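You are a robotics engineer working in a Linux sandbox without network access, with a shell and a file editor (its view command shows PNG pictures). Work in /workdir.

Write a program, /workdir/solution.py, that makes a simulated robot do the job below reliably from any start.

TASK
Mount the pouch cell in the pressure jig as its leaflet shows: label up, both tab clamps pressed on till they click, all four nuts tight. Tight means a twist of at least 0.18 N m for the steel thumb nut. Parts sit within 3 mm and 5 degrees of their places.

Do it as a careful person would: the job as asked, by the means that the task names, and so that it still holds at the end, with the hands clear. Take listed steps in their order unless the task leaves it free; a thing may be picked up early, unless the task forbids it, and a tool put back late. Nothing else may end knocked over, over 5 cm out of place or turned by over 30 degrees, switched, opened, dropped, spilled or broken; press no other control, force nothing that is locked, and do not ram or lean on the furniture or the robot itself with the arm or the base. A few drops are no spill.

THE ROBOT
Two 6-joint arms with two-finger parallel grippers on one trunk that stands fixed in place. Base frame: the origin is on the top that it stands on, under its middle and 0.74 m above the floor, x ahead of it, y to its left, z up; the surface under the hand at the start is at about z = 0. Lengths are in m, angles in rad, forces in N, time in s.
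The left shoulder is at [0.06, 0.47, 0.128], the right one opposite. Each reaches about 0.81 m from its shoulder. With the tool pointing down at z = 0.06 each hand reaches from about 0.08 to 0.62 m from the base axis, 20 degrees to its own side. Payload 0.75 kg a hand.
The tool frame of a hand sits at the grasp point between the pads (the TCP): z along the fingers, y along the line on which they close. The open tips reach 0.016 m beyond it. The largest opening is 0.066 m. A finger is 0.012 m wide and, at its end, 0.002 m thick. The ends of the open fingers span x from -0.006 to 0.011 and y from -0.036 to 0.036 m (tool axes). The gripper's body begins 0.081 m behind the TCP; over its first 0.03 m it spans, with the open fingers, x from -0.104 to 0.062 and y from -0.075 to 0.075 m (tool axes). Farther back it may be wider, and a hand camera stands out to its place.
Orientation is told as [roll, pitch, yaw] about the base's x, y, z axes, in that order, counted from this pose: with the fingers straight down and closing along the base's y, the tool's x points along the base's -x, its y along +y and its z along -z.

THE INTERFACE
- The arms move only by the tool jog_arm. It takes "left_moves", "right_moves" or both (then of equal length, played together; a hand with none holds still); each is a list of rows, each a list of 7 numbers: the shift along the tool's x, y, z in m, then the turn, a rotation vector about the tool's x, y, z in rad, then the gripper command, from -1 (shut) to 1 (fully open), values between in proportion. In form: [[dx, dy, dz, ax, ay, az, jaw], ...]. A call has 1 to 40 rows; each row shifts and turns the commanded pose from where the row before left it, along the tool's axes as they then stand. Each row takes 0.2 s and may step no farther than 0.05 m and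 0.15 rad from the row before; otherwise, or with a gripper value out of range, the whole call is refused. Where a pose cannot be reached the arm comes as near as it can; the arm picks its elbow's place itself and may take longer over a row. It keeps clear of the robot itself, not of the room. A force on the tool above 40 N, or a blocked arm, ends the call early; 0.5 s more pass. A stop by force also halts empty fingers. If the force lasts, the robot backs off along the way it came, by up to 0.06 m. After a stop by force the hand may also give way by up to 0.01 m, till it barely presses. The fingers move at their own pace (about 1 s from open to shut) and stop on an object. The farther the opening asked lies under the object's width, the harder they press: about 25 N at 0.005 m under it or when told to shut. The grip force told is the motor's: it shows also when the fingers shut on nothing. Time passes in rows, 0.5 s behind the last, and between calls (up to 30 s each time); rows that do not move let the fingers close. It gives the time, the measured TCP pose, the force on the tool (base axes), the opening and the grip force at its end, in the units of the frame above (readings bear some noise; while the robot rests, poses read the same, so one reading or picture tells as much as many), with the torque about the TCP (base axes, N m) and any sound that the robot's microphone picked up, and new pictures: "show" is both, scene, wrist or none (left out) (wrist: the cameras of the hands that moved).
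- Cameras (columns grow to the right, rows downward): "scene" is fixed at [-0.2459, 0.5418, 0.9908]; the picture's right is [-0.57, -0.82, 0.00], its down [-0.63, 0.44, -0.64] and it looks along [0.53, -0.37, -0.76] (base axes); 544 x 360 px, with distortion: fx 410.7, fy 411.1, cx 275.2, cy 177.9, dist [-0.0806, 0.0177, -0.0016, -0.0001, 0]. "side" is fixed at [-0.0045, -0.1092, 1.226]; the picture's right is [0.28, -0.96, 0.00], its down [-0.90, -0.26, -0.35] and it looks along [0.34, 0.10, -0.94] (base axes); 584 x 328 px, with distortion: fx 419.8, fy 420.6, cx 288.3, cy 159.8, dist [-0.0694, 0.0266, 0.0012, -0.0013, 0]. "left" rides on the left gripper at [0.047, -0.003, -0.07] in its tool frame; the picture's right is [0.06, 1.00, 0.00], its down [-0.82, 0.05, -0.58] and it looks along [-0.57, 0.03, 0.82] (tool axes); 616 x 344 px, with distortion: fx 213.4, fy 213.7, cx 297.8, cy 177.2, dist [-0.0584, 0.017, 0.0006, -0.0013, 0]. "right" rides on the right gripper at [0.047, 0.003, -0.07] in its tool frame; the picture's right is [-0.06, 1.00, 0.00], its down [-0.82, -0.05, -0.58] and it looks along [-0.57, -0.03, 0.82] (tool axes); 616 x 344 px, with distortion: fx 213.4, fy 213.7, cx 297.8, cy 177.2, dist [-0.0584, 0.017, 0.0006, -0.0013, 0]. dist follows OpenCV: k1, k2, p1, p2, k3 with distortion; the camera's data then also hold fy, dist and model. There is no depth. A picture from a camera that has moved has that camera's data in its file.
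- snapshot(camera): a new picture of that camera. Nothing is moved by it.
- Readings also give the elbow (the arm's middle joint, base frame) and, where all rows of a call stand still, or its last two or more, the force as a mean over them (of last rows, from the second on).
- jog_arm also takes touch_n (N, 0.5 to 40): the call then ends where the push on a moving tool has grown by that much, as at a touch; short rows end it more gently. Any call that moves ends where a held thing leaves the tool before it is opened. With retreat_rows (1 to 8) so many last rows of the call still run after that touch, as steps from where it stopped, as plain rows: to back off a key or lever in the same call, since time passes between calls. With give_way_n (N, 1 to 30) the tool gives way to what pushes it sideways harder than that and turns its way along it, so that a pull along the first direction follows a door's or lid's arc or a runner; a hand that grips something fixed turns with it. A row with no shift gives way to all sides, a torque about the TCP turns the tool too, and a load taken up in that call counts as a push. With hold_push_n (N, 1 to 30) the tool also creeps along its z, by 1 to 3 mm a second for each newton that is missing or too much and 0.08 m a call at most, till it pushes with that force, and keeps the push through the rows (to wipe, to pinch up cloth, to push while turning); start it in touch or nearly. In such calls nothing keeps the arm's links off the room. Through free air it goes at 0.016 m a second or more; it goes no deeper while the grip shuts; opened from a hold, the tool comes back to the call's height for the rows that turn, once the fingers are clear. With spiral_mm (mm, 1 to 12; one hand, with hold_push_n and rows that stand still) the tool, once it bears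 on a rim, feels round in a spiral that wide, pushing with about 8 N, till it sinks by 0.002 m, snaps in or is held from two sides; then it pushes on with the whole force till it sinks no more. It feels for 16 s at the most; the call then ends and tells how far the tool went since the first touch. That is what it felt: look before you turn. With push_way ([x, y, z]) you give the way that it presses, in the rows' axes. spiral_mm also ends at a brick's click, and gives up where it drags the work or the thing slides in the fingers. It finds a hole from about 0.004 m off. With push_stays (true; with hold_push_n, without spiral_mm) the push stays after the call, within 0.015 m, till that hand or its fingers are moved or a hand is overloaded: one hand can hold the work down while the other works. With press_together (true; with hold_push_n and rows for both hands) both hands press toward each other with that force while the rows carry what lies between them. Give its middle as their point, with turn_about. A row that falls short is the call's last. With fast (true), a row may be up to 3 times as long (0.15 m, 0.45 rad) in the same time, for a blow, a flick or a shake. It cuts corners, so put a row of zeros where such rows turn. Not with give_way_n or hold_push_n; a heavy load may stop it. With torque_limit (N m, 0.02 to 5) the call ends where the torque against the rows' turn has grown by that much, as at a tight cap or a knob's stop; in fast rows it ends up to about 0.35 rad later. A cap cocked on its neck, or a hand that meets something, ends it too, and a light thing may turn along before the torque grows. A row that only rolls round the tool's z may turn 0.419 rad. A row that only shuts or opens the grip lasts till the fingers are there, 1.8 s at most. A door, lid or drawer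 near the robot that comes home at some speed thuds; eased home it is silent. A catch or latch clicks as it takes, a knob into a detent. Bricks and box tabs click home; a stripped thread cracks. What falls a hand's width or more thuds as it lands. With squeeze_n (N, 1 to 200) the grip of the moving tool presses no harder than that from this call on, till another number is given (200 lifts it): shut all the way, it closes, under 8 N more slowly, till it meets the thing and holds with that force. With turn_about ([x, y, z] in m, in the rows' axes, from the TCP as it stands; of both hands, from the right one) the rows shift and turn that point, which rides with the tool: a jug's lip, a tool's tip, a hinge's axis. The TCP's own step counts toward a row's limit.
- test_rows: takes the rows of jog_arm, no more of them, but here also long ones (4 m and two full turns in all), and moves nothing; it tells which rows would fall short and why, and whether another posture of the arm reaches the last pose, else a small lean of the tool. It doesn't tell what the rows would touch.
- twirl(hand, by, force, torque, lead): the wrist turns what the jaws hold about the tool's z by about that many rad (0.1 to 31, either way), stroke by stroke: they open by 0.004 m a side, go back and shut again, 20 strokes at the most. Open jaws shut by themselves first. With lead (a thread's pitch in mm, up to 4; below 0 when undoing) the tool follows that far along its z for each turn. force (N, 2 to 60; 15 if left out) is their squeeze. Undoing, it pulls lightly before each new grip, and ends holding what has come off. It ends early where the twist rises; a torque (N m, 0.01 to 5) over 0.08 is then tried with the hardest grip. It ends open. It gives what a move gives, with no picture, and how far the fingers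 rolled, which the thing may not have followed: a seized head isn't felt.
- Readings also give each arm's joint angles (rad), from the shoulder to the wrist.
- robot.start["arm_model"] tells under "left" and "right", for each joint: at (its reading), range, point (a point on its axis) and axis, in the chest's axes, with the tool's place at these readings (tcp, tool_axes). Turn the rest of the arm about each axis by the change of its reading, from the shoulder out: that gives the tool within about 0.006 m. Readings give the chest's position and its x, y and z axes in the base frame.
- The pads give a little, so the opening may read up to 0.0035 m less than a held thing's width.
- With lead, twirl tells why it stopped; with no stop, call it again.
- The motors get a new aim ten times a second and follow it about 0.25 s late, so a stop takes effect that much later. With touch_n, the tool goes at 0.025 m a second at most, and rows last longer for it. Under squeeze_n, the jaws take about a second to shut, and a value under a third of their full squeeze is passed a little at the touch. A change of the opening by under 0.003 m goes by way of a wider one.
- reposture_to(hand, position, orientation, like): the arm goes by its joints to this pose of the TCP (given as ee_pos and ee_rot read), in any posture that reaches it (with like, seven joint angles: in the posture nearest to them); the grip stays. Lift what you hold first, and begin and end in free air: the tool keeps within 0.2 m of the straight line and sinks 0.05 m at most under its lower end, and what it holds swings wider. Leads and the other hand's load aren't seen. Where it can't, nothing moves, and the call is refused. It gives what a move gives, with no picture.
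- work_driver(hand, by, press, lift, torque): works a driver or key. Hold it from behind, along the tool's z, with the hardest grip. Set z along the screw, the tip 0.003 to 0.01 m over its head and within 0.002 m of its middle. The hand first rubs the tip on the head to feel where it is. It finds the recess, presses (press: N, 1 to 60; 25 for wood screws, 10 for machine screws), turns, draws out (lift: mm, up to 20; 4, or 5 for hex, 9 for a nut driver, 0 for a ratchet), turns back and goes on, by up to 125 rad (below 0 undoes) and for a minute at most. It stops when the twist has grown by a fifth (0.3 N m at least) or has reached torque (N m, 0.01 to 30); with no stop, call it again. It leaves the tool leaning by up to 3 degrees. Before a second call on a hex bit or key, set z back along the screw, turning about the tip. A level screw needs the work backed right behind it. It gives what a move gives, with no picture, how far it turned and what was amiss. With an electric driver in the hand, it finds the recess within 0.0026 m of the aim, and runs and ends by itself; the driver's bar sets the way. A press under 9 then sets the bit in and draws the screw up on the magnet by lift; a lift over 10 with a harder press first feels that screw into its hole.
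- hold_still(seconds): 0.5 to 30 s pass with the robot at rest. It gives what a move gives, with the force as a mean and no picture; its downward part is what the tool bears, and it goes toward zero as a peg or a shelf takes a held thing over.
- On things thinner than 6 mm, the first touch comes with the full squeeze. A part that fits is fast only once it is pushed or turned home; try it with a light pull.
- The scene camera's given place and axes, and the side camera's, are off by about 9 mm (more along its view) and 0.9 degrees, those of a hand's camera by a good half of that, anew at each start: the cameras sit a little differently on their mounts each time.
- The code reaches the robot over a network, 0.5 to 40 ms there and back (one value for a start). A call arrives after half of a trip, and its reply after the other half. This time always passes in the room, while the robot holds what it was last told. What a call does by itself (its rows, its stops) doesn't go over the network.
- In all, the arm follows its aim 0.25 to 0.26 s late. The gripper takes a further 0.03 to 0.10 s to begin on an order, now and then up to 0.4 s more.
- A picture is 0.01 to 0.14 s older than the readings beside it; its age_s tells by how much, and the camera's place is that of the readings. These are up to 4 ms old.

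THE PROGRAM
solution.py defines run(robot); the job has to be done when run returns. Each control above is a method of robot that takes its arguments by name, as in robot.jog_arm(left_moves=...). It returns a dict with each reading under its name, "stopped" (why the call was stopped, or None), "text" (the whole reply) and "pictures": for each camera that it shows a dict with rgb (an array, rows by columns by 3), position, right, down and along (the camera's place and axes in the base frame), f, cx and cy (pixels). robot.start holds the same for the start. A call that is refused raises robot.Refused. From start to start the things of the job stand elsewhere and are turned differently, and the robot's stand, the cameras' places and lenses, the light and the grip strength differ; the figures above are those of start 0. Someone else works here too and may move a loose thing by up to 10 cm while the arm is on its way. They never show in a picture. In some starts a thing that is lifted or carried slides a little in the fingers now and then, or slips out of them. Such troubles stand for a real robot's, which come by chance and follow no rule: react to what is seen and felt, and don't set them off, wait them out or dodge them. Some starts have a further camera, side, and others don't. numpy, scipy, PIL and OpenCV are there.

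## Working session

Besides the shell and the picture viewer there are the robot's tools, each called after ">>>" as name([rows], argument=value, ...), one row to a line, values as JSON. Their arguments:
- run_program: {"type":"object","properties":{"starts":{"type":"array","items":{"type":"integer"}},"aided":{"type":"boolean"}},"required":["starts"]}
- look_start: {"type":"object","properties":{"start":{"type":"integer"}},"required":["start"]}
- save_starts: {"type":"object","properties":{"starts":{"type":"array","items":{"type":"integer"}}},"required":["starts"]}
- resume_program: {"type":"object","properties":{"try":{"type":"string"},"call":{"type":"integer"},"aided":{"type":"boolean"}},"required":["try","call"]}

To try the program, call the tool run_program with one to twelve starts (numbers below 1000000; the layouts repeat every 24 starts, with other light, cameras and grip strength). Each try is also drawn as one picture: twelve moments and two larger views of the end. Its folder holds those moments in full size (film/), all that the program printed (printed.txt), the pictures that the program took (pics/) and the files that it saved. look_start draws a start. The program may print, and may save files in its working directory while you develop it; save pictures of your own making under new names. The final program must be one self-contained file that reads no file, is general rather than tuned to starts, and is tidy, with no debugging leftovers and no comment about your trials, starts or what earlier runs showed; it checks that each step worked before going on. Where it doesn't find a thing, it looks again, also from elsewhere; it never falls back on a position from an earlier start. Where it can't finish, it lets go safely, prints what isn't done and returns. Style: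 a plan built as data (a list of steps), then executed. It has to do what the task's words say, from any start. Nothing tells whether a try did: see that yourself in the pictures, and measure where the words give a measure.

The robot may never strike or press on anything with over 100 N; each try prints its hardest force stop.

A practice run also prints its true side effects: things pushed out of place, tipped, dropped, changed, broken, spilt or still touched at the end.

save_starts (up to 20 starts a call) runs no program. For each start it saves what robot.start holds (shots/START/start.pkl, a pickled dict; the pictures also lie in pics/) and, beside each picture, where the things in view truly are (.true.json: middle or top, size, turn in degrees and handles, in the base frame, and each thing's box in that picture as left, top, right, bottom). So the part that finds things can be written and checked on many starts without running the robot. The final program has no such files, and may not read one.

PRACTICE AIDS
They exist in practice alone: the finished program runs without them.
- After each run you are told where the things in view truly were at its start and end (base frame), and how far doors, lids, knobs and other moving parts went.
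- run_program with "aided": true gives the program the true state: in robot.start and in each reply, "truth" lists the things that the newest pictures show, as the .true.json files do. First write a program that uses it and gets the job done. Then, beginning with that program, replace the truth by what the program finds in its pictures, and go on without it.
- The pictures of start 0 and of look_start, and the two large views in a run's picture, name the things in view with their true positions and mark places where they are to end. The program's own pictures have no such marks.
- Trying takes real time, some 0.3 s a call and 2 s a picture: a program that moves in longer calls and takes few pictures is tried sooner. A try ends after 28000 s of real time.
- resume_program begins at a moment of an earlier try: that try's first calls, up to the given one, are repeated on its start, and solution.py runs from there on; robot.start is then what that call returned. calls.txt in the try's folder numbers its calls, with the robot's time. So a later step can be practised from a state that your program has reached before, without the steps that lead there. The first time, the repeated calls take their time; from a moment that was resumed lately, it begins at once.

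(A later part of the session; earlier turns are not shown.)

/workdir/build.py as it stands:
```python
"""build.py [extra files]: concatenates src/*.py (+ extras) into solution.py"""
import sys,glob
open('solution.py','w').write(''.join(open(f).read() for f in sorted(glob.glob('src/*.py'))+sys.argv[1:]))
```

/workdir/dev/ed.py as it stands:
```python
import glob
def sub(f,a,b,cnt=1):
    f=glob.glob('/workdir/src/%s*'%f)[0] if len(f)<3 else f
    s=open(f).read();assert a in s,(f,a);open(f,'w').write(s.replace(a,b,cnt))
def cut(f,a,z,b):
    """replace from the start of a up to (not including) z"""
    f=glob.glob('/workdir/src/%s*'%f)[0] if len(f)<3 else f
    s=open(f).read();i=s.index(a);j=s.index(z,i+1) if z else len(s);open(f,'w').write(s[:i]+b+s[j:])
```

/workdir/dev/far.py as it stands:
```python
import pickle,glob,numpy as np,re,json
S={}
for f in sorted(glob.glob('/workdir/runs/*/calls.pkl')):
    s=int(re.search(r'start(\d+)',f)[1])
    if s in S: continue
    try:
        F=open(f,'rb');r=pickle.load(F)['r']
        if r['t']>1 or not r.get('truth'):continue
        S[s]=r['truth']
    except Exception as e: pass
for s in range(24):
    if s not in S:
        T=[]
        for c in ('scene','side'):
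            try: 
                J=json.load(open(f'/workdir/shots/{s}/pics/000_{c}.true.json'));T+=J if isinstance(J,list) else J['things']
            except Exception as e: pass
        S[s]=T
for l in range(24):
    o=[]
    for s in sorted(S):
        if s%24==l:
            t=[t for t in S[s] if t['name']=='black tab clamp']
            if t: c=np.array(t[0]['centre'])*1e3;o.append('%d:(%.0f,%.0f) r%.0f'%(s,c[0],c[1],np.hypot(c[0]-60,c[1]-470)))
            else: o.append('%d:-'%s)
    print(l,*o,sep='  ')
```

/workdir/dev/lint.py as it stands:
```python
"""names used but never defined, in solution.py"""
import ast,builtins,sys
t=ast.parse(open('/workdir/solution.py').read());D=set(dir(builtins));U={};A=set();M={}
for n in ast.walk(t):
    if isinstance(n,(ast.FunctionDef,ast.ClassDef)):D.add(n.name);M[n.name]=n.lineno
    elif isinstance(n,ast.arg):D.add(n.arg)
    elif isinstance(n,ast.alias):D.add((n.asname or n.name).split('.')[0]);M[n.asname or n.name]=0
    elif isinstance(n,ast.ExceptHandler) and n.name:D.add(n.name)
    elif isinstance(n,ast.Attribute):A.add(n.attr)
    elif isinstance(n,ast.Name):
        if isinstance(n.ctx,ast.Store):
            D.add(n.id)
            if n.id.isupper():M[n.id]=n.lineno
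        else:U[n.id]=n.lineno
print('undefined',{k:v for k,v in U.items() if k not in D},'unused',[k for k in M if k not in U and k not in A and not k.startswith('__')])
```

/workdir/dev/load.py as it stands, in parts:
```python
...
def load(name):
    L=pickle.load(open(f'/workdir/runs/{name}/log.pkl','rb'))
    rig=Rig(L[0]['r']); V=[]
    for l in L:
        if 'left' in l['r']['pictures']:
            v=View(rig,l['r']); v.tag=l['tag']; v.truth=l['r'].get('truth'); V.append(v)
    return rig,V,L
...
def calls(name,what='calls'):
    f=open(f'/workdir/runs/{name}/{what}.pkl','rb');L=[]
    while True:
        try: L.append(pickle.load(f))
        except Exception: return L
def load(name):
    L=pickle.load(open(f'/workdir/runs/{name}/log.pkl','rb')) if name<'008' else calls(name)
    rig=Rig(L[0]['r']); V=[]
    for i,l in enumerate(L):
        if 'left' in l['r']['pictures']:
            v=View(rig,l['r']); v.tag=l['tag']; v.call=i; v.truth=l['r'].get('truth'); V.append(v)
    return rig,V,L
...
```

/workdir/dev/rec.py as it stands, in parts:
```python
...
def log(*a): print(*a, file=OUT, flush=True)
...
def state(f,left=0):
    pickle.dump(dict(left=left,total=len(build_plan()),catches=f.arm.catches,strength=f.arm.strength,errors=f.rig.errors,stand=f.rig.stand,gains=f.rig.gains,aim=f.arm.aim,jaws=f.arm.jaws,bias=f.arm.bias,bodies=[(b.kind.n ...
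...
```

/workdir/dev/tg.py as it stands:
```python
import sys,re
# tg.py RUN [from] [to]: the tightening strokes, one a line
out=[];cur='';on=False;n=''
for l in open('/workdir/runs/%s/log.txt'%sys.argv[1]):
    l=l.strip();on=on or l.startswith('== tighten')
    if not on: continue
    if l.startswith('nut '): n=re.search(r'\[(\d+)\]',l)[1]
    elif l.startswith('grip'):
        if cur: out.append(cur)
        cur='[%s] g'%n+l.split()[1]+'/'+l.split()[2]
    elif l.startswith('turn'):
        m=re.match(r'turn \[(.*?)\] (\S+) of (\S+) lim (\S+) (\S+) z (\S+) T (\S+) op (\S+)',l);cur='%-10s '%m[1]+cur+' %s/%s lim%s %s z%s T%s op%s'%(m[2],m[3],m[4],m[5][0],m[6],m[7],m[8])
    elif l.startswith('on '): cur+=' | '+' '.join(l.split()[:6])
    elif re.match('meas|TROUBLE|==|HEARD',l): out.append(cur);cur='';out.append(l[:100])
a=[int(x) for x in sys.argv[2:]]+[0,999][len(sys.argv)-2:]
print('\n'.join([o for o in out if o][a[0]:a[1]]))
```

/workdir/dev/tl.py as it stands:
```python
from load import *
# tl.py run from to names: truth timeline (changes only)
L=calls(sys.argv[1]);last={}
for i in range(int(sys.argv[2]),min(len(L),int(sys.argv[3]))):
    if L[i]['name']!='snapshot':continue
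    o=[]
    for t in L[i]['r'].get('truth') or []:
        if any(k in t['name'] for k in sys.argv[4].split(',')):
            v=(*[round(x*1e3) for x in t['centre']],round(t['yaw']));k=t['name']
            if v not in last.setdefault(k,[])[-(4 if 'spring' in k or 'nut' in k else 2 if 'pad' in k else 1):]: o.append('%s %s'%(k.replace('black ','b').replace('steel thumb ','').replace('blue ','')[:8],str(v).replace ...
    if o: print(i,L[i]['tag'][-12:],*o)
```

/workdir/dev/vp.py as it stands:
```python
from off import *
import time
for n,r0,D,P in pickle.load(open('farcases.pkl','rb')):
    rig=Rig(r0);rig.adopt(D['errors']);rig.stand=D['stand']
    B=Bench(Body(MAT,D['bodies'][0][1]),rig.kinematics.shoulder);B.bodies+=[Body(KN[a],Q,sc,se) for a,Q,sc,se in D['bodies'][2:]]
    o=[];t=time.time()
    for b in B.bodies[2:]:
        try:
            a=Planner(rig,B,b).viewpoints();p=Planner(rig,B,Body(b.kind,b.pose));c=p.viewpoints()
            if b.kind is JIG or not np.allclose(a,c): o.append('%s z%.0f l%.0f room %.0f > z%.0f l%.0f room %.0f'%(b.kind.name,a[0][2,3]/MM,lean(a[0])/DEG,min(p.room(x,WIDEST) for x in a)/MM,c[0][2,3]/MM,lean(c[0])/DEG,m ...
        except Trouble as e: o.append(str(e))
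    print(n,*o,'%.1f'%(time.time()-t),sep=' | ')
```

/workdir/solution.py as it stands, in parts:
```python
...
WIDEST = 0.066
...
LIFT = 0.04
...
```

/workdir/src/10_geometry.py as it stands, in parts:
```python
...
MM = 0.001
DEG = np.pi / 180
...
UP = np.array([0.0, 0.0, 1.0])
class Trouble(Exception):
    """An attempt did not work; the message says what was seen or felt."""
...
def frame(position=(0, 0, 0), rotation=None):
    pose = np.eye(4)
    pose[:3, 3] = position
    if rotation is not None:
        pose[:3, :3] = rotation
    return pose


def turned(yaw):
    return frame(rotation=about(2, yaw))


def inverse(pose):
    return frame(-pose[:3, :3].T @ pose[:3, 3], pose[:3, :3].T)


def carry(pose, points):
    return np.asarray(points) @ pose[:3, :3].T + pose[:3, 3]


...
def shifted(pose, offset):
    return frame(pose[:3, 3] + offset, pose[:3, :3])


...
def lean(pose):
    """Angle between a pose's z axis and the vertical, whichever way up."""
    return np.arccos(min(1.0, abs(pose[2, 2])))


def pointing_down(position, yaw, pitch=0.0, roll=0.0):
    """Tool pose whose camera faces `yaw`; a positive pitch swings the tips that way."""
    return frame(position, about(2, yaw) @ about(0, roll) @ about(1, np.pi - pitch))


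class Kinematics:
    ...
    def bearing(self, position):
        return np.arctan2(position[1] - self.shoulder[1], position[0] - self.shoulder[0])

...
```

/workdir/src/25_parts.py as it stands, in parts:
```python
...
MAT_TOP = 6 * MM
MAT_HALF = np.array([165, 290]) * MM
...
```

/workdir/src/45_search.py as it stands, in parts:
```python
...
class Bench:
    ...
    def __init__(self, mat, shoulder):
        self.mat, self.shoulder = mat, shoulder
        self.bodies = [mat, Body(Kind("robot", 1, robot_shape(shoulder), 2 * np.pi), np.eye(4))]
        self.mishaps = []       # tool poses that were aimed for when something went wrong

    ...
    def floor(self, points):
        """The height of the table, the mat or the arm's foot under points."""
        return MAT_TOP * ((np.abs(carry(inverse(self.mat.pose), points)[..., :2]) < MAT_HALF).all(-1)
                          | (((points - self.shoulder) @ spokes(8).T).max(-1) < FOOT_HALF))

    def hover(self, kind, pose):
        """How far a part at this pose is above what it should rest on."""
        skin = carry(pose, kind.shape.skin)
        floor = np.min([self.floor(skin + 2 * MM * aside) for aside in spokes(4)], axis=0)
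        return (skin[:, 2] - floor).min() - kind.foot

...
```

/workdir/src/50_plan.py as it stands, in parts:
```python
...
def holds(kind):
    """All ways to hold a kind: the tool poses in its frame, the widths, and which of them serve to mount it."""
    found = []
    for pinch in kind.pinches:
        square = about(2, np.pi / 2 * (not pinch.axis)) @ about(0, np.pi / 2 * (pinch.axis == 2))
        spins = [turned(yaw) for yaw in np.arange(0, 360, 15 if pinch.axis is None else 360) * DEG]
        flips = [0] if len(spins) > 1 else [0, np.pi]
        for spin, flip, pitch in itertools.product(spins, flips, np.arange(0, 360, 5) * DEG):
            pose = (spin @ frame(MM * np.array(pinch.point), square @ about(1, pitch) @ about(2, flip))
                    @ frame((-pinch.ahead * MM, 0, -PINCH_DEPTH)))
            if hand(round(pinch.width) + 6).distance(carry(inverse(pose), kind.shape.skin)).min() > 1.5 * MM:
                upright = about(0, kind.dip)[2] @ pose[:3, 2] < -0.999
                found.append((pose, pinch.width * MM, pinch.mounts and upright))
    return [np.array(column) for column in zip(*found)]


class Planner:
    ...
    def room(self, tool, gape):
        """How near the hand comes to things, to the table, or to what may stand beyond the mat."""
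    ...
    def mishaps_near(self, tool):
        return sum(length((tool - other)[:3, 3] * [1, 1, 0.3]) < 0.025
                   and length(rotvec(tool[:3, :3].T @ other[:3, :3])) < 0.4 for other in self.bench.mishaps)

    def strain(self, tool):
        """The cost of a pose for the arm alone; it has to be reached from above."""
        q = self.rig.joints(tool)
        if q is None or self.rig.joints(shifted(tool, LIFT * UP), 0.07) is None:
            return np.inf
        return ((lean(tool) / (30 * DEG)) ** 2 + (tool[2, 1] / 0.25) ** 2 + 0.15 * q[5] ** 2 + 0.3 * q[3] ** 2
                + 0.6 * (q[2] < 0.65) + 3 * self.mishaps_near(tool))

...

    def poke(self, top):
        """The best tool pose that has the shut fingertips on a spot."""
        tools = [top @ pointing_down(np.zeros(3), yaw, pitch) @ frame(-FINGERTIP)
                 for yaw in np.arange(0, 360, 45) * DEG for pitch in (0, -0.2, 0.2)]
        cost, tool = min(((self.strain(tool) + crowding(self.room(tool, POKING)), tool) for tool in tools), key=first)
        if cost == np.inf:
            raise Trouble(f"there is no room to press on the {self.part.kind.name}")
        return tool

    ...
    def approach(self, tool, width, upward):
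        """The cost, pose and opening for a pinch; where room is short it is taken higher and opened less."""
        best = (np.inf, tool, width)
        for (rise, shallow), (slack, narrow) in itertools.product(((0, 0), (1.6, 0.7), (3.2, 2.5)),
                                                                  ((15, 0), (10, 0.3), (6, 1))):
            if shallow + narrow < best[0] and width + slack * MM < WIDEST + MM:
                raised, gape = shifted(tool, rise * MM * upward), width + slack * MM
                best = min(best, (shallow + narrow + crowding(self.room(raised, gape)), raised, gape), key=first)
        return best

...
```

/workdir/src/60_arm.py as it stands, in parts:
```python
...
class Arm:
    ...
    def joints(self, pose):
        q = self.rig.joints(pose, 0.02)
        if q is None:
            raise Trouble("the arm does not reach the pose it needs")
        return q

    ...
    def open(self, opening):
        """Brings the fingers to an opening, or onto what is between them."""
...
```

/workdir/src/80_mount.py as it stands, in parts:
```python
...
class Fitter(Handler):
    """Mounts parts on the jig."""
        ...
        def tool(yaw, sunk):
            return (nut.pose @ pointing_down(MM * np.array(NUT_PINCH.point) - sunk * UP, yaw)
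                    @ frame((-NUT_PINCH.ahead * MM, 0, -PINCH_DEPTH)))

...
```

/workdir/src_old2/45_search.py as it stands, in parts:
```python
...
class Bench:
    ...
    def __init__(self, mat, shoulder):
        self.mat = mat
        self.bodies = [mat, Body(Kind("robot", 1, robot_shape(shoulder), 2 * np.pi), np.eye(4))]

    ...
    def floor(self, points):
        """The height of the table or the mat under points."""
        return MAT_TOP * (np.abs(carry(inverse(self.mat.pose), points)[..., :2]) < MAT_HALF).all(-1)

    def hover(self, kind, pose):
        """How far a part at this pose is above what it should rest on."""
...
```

```bash
cd /workdir/dev; cat > e1.py <<'E'
from ed import *
cut('50','''        q = self.rig.joints(tool)
        if q is None or self.rig.joints(shifted(tool, LIFT''','''    def poke''','''        q = self.rig.joints(tool, 0.06)
        if q is None or self.rig.joints(shifted(tool, LIFT * UP), 0.06) is None:
            return np.inf
        return ((lean(tool) / (30 * DEG)) ** 2 + (tool[2, 1] / 0.25) ** 2 + 0.15 * q[5] ** 2 + 0.3 * q[3] ** 2
                + 0.6 * (q[2] < 0.65) + 4 * (self.rig.joints(tool) is None) + 3 * self.mishaps_near(tool))

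    def viewpoints(self):
        """Three tool poses close over the part, with the camera on different sides of it."""
        middle = self.part.middle
        for pitch, roll, distance, side in sorted(
                itertools.product(np.arange(-45, 70, 5) * DEG, (0, -0.3, 0.3), (0.08, 0.1, 0.12, 0.14), (0, -1, 1)),
                key=lambda choice: np.abs(choice) @ [1.6, 2.4, 8, 0.5]):
            over = pointing_down(middle, self.rig.kinematics.bearing(middle), pitch, roll) @ frame((0, 0, -distance))
            poses = [over @ turned(side + turn * (1.9 - 0.7 * abs(side))) for turn in np.linspace(-1, 1, 9)]
            if (all(self.rig.joints(pose) is not None and not self.mishaps_near(pose) for pose in poses[::4])
                    and all(self.room(pose, WIDEST) > 12 * MM for pose in poses)):
                return poses[::4]
        raise Trouble(f"the {self.part.kind.name} cannot be looked at closely")

''')
sub('50','''itertools.product(((0, 0), (1.6, 0.7), (3.2, 2.5)),
                                                                  ((15''','''itertools.product(((0, 0), (1.6, 0.7), (3.2, 2.5), (4.8, 9)),
                                                                  ((15''')
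E
python e1.py; python far5.py; python vp.py
```

```text
031_start52 11 19 13 14 13 13 12 10 21 10 10 11 12 9 12 12 13 14 17 10 12 17 12 9 19 16 12 12 14 20 11 12 14 11 10 16 13 9 14 19
031_start54 9 8 6 6 6 6 9 6 8 8 7 6 6 4 6 6 6 6 9 6 4 10 6 7 6 5 9 9 3 9 9 6 6 6 5 5 8 6 9 6
035_start76 10 10 10 10 11 11 11 9 10 10 10 11 9 11 12 13 13 13 9 13 15 11 13 13 10 12 10 11 10 11 14 10 11 10 12 12 10 11 12 11
035_start78 6 10 9 8 9 4 6 9 9 8 7 10 9 5 6 7 4 5 6 9 6 6 10 4 6 8 4 7 9 4 6 5 5 10 6 8 7 10 6 9
031_start52 | jig base z95 l0 room 3 > z135 l0 room 16 | 0.7
031_start54 | jig base z96 l0 room 3 > z136 l0 room 16 | 1.1
031_start55 | jig base z96 l0 room 1 > z136 l0 room 16 | 1.1
031_start59 | jig base z96 l0 room 2 > z136 l0 room 16 | 0.8
031_start63 | jig base z95 l0 room 1 > z135 l0 room 16 | 1.0
031_start69 | jig base z94 l0 room 1 > z134 l0 room 13 | 1.0
033_start72 | jig base z95 l0 room 1 > z135 l0 room 16 | 1.1
033_start84 | jig base z96 l0 room 3 > z136 l0 room 16 | 0.9
033_start86 | jig base z96 l0 room 1 > z136 l0 room 16 | 0.8
033_start88 | jig base z96 l0 room 1 > z136 l0 room 16 | 1.2
033_start89 | jig base z96 l0 room 3 > z136 l0 room 16 | 0.8
033_start91 | jig base z96 l0 room 3 > z136 l0 room 16 | 0.9
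035_start76 | jig base z96 l0 room 3 > z136 l0 room 16 | 0.8
035_start78 | jig base z96 l0 room 3 > z136 l0 room 16 | 1.0
035_start79 | jig base z96 l0 room 1 > z136 l0 room 16 | 1.2
035_start83 | jig base z95 l0 room 2 > z135 l0 room 16 | 0.8
035_start85 | jig base z93 l0 room 0 > z133 l0 room 14 | 1.0
035_start87 | jig base z95 l0 room 1 > z135 l0 room 16 | 1.0
035_start93 | jig base z94 l0 room 0 > z134 l0 room 13 | 1.0
```

```bash
cd /workdir/dev; sed -i 's/@ \[1.6, 2.4, 8, 0.5\]/@ [1, 1.5, 8, 0.3]/' ../src/50_plan.py; python vp.py | cut -c1-120 | head -8; cat >> far.py <<'E'
print()
for s in sorted(S):
    if s<72: continue
    for t in S[s]:
        c=np.array(t['centre'])*1e3;r=np.hypot(c[0]-60,c[1]-470)
        if r<175: print(s,s%24,t['name'],c.round(),'r%.0f'%r,t['yaw'],t.get('tilt'))
E
python far.py | sed -n '26,$p'; python tl.py 035_start94 0 120 "pad"
```

```text
031_start52 | jig base z95 l0 room 3 > z135 l0 room 16 | 0.8
031_start54 | jig base z96 l0 room 3 > z136 l0 room 16 | 1.0
031_start55 | jig base z96 l0 room 1 > z136 l0 room 16 | 1.3
031_start59 | jig base z96 l0 room 2 > z136 l0 room 16 | 0.8
031_start63 | jig base z95 l0 room 1 > z135 l0 room 16 | 0.9
031_start69 | jig base z94 l0 room 1 > z134 l0 room 13 | 1.0
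033_start72 | jig base z95 l0 room 1 > z135 l0 room 16 | 1.2
033_start84 | jig base z96 l0 room 3 > z136 l0 room 16 | 0.9
72 0 silicone pad [156. 364.   4.] r143 -3.0 0
76 4 blue spring [107. 313.  15.] r164 110.0 0
77 5 silicone pad [135. 352.   4.] r140 -4.0 0
78 6 silicone pad [189. 364.   8.] r167 171.0 7
80 8 silicone pad [ 98. 335.   4.] r140 -156.0 0
81 9 silicone pad [190. 428.   8.] r137 -172.0 7
82 10 silicone pad [127. 325.   4.] r160 163.0 0
83 11 silicone pad [187. 425.   8.] r135 -162.0 6
84 12 silicone pad [212. 427.  10.] r158 5.0 0
84 12 pouch cell [122. 339.   5.] r145 16.0 0
85 13 red tab clamp [190. 478.  10.] r130 55.0 25
86 14 silicone pad [ 56. 298.   4.] r172 47.0 0
87 15 blue spring [196. 364.  15.] r172 179.0 0
89 17 silicone pad [190. 370.   8.] r164 -20.0 6
89 17 silicone pad [227. 463.  10.] r167 114.0 0
90 18 silicone pad [188. 411.   7.] r141 -91.0 7
91 19 red tab clamp [156. 379.  10.] r132 75.0 25
92 20 silicone pad [213. 441.  10.] r156 133.0 0
94 22 silicone pad [179. 345.   7.] r173 126.0 5
94 22 pouch cell [206. 441.  11.] r149 58.0 6
95 23 silicone pad [207. 438.  10.] r150 -160.0 10
3 e table over silicone (270,350,10,-90) silicone (179,345,7,126)
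51 he lower pad silicone (114,389,4,133)
57 he lower pad silicone (270,350,10,-90) silicone (103,396,4,133)
```

```bash
cd /workdir; grep -n "FOOT" src_old*/*.py | cut -c1-170; ls -la --time-style=full-iso -d src_old* | cut -c30-; ls -d --time-style=full-iso -l runs/0{25,26,27,28,29,30,31}* | awk '{print $7,$9}' | cut -c1-5,19-| tr '\n' ' '; ls runs/035_start94; grep -l -i "foot" dev/*.py
```

```text
src_old3/25_parts.py:30:FOOT_HALF = 106 * MM        # of the eight-sided plate on which the arm stands; it is about as high as the mat
src_old3/45_search.py:125:                          | (((points - self.shoulder) @ spokes(8).T).max(-1) < FOOT_HALF))
src_old3/50_plan.py:10:FOOT_ROOM = 0.116           # and the fingers this far from the middle of the arm's foot
src_old3/50_plan.py:65:        from_foot = length(points[~upper] - self.rig.kinematics.shoulder * [1, 1, 0.47]).min() - FOOT_ROOM
src_old4/25_parts.py:30:FOOT_HALF = 106 * MM        # of the eight-sided plate on which the arm stands; it is about as high as the mat
src_old4/45_search.py:128:                          | (((points - self.shoulder) @ spokes(8).T).max(-1) < FOOT_HALF))
src_old4/50_plan.py:11:FOOT_ROOM = 0.115, 0.093    # and out of a drum of this radius and height round it
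src_old4/50_plan.py:67:        from_foot = np.maximum(radii - FOOT_ROOM[0], spread[:, 2] - FOOT_ROOM[1]).min()
 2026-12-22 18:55:24.403740785 +0000 src_old1
 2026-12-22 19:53:36.189755960 +0000 src_old2
 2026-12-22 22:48:03.929810633 +0000 src_old3
 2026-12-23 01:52:19.410712295 +0000 src_old4
19:05 runs/025_start0 19:13 runs/025_start1 19:36 runs/025_start12 19:35 runs/025_start2 19:36 runs/025_start3 19:09 runs/025_start9 19:56 runs/026_start0 19:56 runs/026_start1 19:56 runs/026_start2 20:53 runs/027_start2 20:59 runs/028_start2 21:11 runs/029_start2 21:44 runs/030_start2 22:14 runs/031_start52 22:11 runs/031_start53 22:29 runs/031_start54 22:28 runs/031_start55 22:28 runs/031_start56 22:23 runs/031_start57 22:32 runs/031_start59 22:11 runs/031_start61 22:02 runs/031_start63 22:28 runs/031_start69 22:32 runs/031_start70 22:12 runs/031_start71 calls.pkl
calls.txt
dbg.pkl
film
film.png
log.txt
pics
printed.txt
shown.pkl
solution.py
state138.pkl
state201.pkl
state236.pkl
state286.pkl
state43.pkl
dev/b1.py
```

```bash
cd /workdir/dev; cat > some.py <<'E'
import pickle,glob,numpy as np,sys
for f in sorted(glob.glob('/workdir/runs/03[135]_*/calls.pkl')):
    F=open(f,'rb');i=-1;seen=set();o=[]
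    while True:
        try: l=pickle.load(F);i+=1
        except Exception: break
        if l['name']!='snapshot':continue
        for t in l['r'].get('truth') or []:
            c=np.array(t['centre'])*1e3;r=np.hypot(c[0]-60,c[1]-470)
            k=(t['name'],*(c/4).round())
            if r<128 and c[2]<25 and k not in seen: seen.add(k);o.append('%d %s %s r%.0f t%s'%(i,t['name'],c.round(),r,t.get('tilt')))
    if o: print(f.split('/')[3],*o[:6],sep=' | ')
E
timeout 500 python some.py
```

```text
031_start57 | 491 steel thumb nut [117. 360.   7.] r124 t0
035_start94 | 51 silicone pad [114. 389.   4.] r97 t0 | 57 silicone pad [103. 396.   4.] r86 t0
```

```bash
cd /workdir/dev; grep -n "bench.shoulder\|self.shoulder" ../src/4[5]* ../src/[5-9]*; cat > e1.py <<'E'
from ed import *
cut('25','FOOT_HALF =','PINCH_DEPTH','')
cut('45','''        """The height of the table, the mat or''','''    def hover''','''        """The height of the table or the mat under points."""
        return MAT_TOP * (np.abs(carry(inverse(self.mat.pose), points)[..., :2]) < MAT_HALF).all(-1)

''')
sub('45','self.mat, self.shoulder = mat, shoulder','self.mat = mat')
E
python e1.py; cd ..; grep -c CRASH runs/035*/log.txt | tr '\n' ' '; for s in 76 77 78 79 80 81 83 85 87 93 95; do echo "-- $s"; python dev/tg.py 035_start$s | tail -5 | cut -c1-200; done
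```

```text
../src/45_search.py:113:        self.mat, self.shoulder = mat, shoulder
../src/45_search.py:134:                          | (((points - self.shoulder) @ spokes(8).T).max(-1) < FOOT_HALF))
runs/035_start76/log.txt:0 runs/035_start77/log.txt:0 runs/035_start78/log.txt:0 runs/035_start79/log.txt:0 runs/035_start80/log.txt:0 runs/035_start81/log.txt:0 runs/035_start83/log.txt:0 runs/035_start85/log.txt:0 runs/035_start87/log.txt:0 runs/035_start93/log.txt:0 runs/035_start94/log.txt:0 runs/035_start95/log.txt:0 -- 76
50. 30.    [996] g25.0/32.2N 0.00/0.8 lim0.23 T z71.58 T0.000 op25.0 | on 0.18 T 0.470 op 26.2
 50. -30.  [1007] g25.2/31.9N 0.01/0.8 lim0.23 T z71.58 T-0.080 op25.2 | on 0.17 T 0.520 op 25.6
-50.  30.  [1021] g25.0/31.9N 0.05/0.8 lim0.23 T z71.45 T-0.240 op25.3 | on 0.21 T 0.470 op 25.3
== see that both clamps hold [1027] 1656.4 02:51
== ALL DONE [1027] 1656.4 02:51
-- 77
50. 30.    [881] g25.1/31.9N 0.05/1.2 lim0.24 T z72.15 T-0.210 op24.8 | on 0.19 T 0.620 op 24.8
 50. -30.  [892] g25.1/32.2N 0.09/0.8 lim0.24 T z71.78 T-0.210 op25.1 | on 0.23 T 0.590 op 25.1
-50.  30.  [903] g25.1/32.2N 0.03/1.1 lim0.24 T z72.09 T-0.190 op25.1 | on 0.18 T 0.550 op 26.1
== see that both clamps hold [909] 1428.0 02:45
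== ALL DONE [909] 1428.0 02:45
-- 78
50. 30.    [1106] g25.2/25.8N 0.01/0.8 lim0.23 T z71.71 T-0.070 op25.2 | on 0.20 T 0.470 op 26.6
 50. -30.  [1117] g25.0/28.5N 0.07/2.1 lim0.23 T z72.72 T-0.390 op25.0 | on 0.19 T 0.590 op 25.1
-50.  30.  [1128] g25.0/26.0N 0.06/0.8 lim0.23 T z71.47 T-0.240 op25.0 | on 0.23 T 0.350 op 25.3
== see that both clamps hold [1134] 1842.5 02:52
== ALL DONE [1134] 1842.5 02:52
-- 79
50. 30.    [962] g25.0/21.8N 0.01/0.8 lim0.23 T z71.68 T0.010 op25.1 | on 0.21 T 0.370 op 26.5
 50. -30.  [973] g26.0/27.0N 0.03/0.8 lim0.23 T z71.79 T-0.040 op26.2 | on 0.23 T 0.280 op 27.0
-50.  30.  [984] g25.2/22.0N 0.13/0.8 lim0.23 T z71.36 T-0.150 op25.2 | on 0.29 T 0.470 op 25.2
== see that both clamps hold [990] 1578.2 02:48
== ALL DONE [990] 1578.2 02:48
-- 80
50. 30.    [866] g25.4/26.2N 0.03/1.0 lim0.23 T z71.97 T-0.260 op25.4 | on 0.19 T 0.500 op 25.5
 50. -30.  [877] g25.5/25.8N 0.00/0.9 lim0.23 T z71.91 T0.040 op25.7 | on 0.20 T 0.340 op 26.6
-50.  30.  [888] g25.1/26.2N 0.04/1.0 lim0.23 T z71.98 T-0.300 op25.2 | on 0.19 T 0.510 op 25.8
== see that both clamps hold [894] 1414.3 02:46
== ALL DONE [894] 1414.3 02:46
-- 81
50. 30.    [922] g24.8/31.5N 0.00/0.8 lim0.22 T z71.57 T-0.010 op25.2 | on 0.18 T 0.520 op 26.2
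 50. -30.  [933] g25.3/32.1N 0.01/0.8 lim0.22 T z71.69 T-0.060 op25.3 | on 0.19 T 0.440 op 26.0
-50.  30.  [944] g25.2/32.1N 0.06/0.8 lim0.22 T z71.19 T-0.280 op24.9 | on 0.22 T 0.380 op 24.9
== see that both clamps hold [950] 1495.2 02:50
== ALL DONE [950] 1495.2 02:50
-- 83
50. 30.    [975] g25.1/29.4N 0.01/0.8 lim0.23 T z71.56 T0.010 op25.2 | on 0.20 T 0.440 op 26.6
 50. -30.  [986] g25.1/28.3N 0.04/0.8 lim0.23 T z71.90 T-0.230 op25.1 | on 0.17 T 0.550 op 25.0
-50.  30.  [997] g25.2/28.5N 0.02/0.8 lim0.23 T z71.46 T-0.120 op25.1 | on 0.19 T 0.510 op 26.3
== see that both clamps hold [1003] 1579.5 02:49
== ALL DONE [1003] 1579.5 02:49
-- 85
50. 30.    [916] g26.1/26.7N 0.04/0.8 lim0.23 T z71.52 T-0.070 op26.6 | on 0.22 T 0.320 op 26.8
 50. -30.  [927] g25.1/26.1N 0.06/0.8 lim0.23 T z71.71 T-0.280 op25.1 | on 0.20 T 0.510 op 25.2
-50.  30.  [938] g25.3/26.2N 0.19/0.8 lim0.23 T z71.52 T-0.140 op25.3 | on 0.37 T 0.430 op 25.3
== see that both clamps hold [944] 1592.0 02:51
== ALL DONE [944] 1592.0 02:51
-- 87
50. 30.    [836] g26.0/32.0N 0.04/1.2 lim0.24 T z72.16 T-0.140 op25.1 | on 0.20 T 0.580 op 25.1
 50. -30.  [848] g25.0/31.9N 0.21/0.8 lim0.24 T z71.86 T-0.120 op25.0 | on 0.38 T 0.610 op 25.0
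-50.  30.  [859] g25.8/32.3N 0.01/1.3 lim0.24 T z72.18 T0.050 op25.1 | on 0.20 T 0.510 op 26.2
== see that both clamps hold [865] 1382.3 02:45
== ALL DONE [865] 1382.3 02:45
-- 93
50. 30.    [972] g25.1/28.6N 0.01/0.8 lim0.23 T z71.77 T0.050 op25.4 | on 0.19 T 0.460 op 26.5
 50. -30.  [984] g25.3/28.8N 0.03/0.8 lim0.23 T z71.60 T-0.020 op25.3 | on 0.21 T 0.500 op 26.1
-50.  30.  [997] g25.0/25.8N 0.06/0.8 lim0.23 T z71.58 T-0.160 op25.0 | on 0.23 T 0.460 op 25.0
== see that both clamps hold [1003] 1587.8 02:49
== ALL DONE [1003] 1587.8 02:49
-- 95
50. 30.    [902] g25.2/20.7N 0.01/0.8 lim0.21 T z71.52 T0.000 op25.2 | on 0.20 T 0.440 op 26.7
 50. -30.  [913] g25.0/20.9N 0.03/0.8 lim0.21 T z71.65 T-0.230 op25.0 | on 0.20 T 0.340 op 26.1
-50.  30.  [924] g25.7/20.2N 0.13/0.8 lim0.21 T z71.60 T-0.090 op25.7 | on 0.31 T 0.470 op 25.7
== see that both clamps hold [930] 1461.2 02:46
== ALL DONE [930] 1461.2 02:46
```

```bash
cd /workdir; cat > dev/x_drop.py <<'E'


import os
DROPS={96:[('lower pad',1),('spring 1',1)],97:[('cell',1),('top plate',1)],98:[('red clamp',1),('pressure plate',1)],99:[('black clamp',1),('spring 3',2)],
100:[('upper pad',1),('nut 1',1)],101:[('pressure plate',2),('spring 2',1),('nut 2',1)],102:[('black clamp',2),('top plate',2)],103:[('cell',2),('spring 4',1),('nut 1',2)],
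104:[('lower pad',2),('pressure plate',1)],105:[('upper pad',2),('spring 2',2),('top plate',1)],106:[('red clamp',2),('spring 1',1),('nut 1',1)],107:[('cell',1),('nut 2',1)]}
MINE=DROPS[96+int(os.getcwd().split('start')[1])%12]
def drop(f,phase):
    for d in MINE:
        if d[0] in TAG[0] and d[1]==phase:
            MINE.remove(d);j=f.arm.jaws;state(f,99);f.arm.open(f.grip.width+3*MM);f.arm.open(j-4*MM);log('INJECT',d,NCALL);raise Trouble('INJECTED the held thing left the tool')
_bring,_sight,_bp=Fitter.bring,Fitter.sight,build_plan
def bring(f,*a):
    r=_bring(f,*a);drop(f,2);return r
def sight(f):
    drop(f,1);return _sight(f)
Fitter.bring,Fitter.sight=bring,sight
ATTEMPTS=4
def build_plan(): return _bp()[:max([12]+[12+int(d[0][-1]) for d in DROPS[96+int(os.getcwd().split('start')[1])%12] if 'nut' in d[0]])]
E
sed -i 's/;state(f,99)//' dev/x_drop.py; python build.py dev/rec.py dev/x_drop.py; python dev/lint.py; rm -rf runs/02[0-9]*/calls.pkl runs/01[0-9]*/calls.pkl
```

```text
undefined {} unused ['LOG']
```

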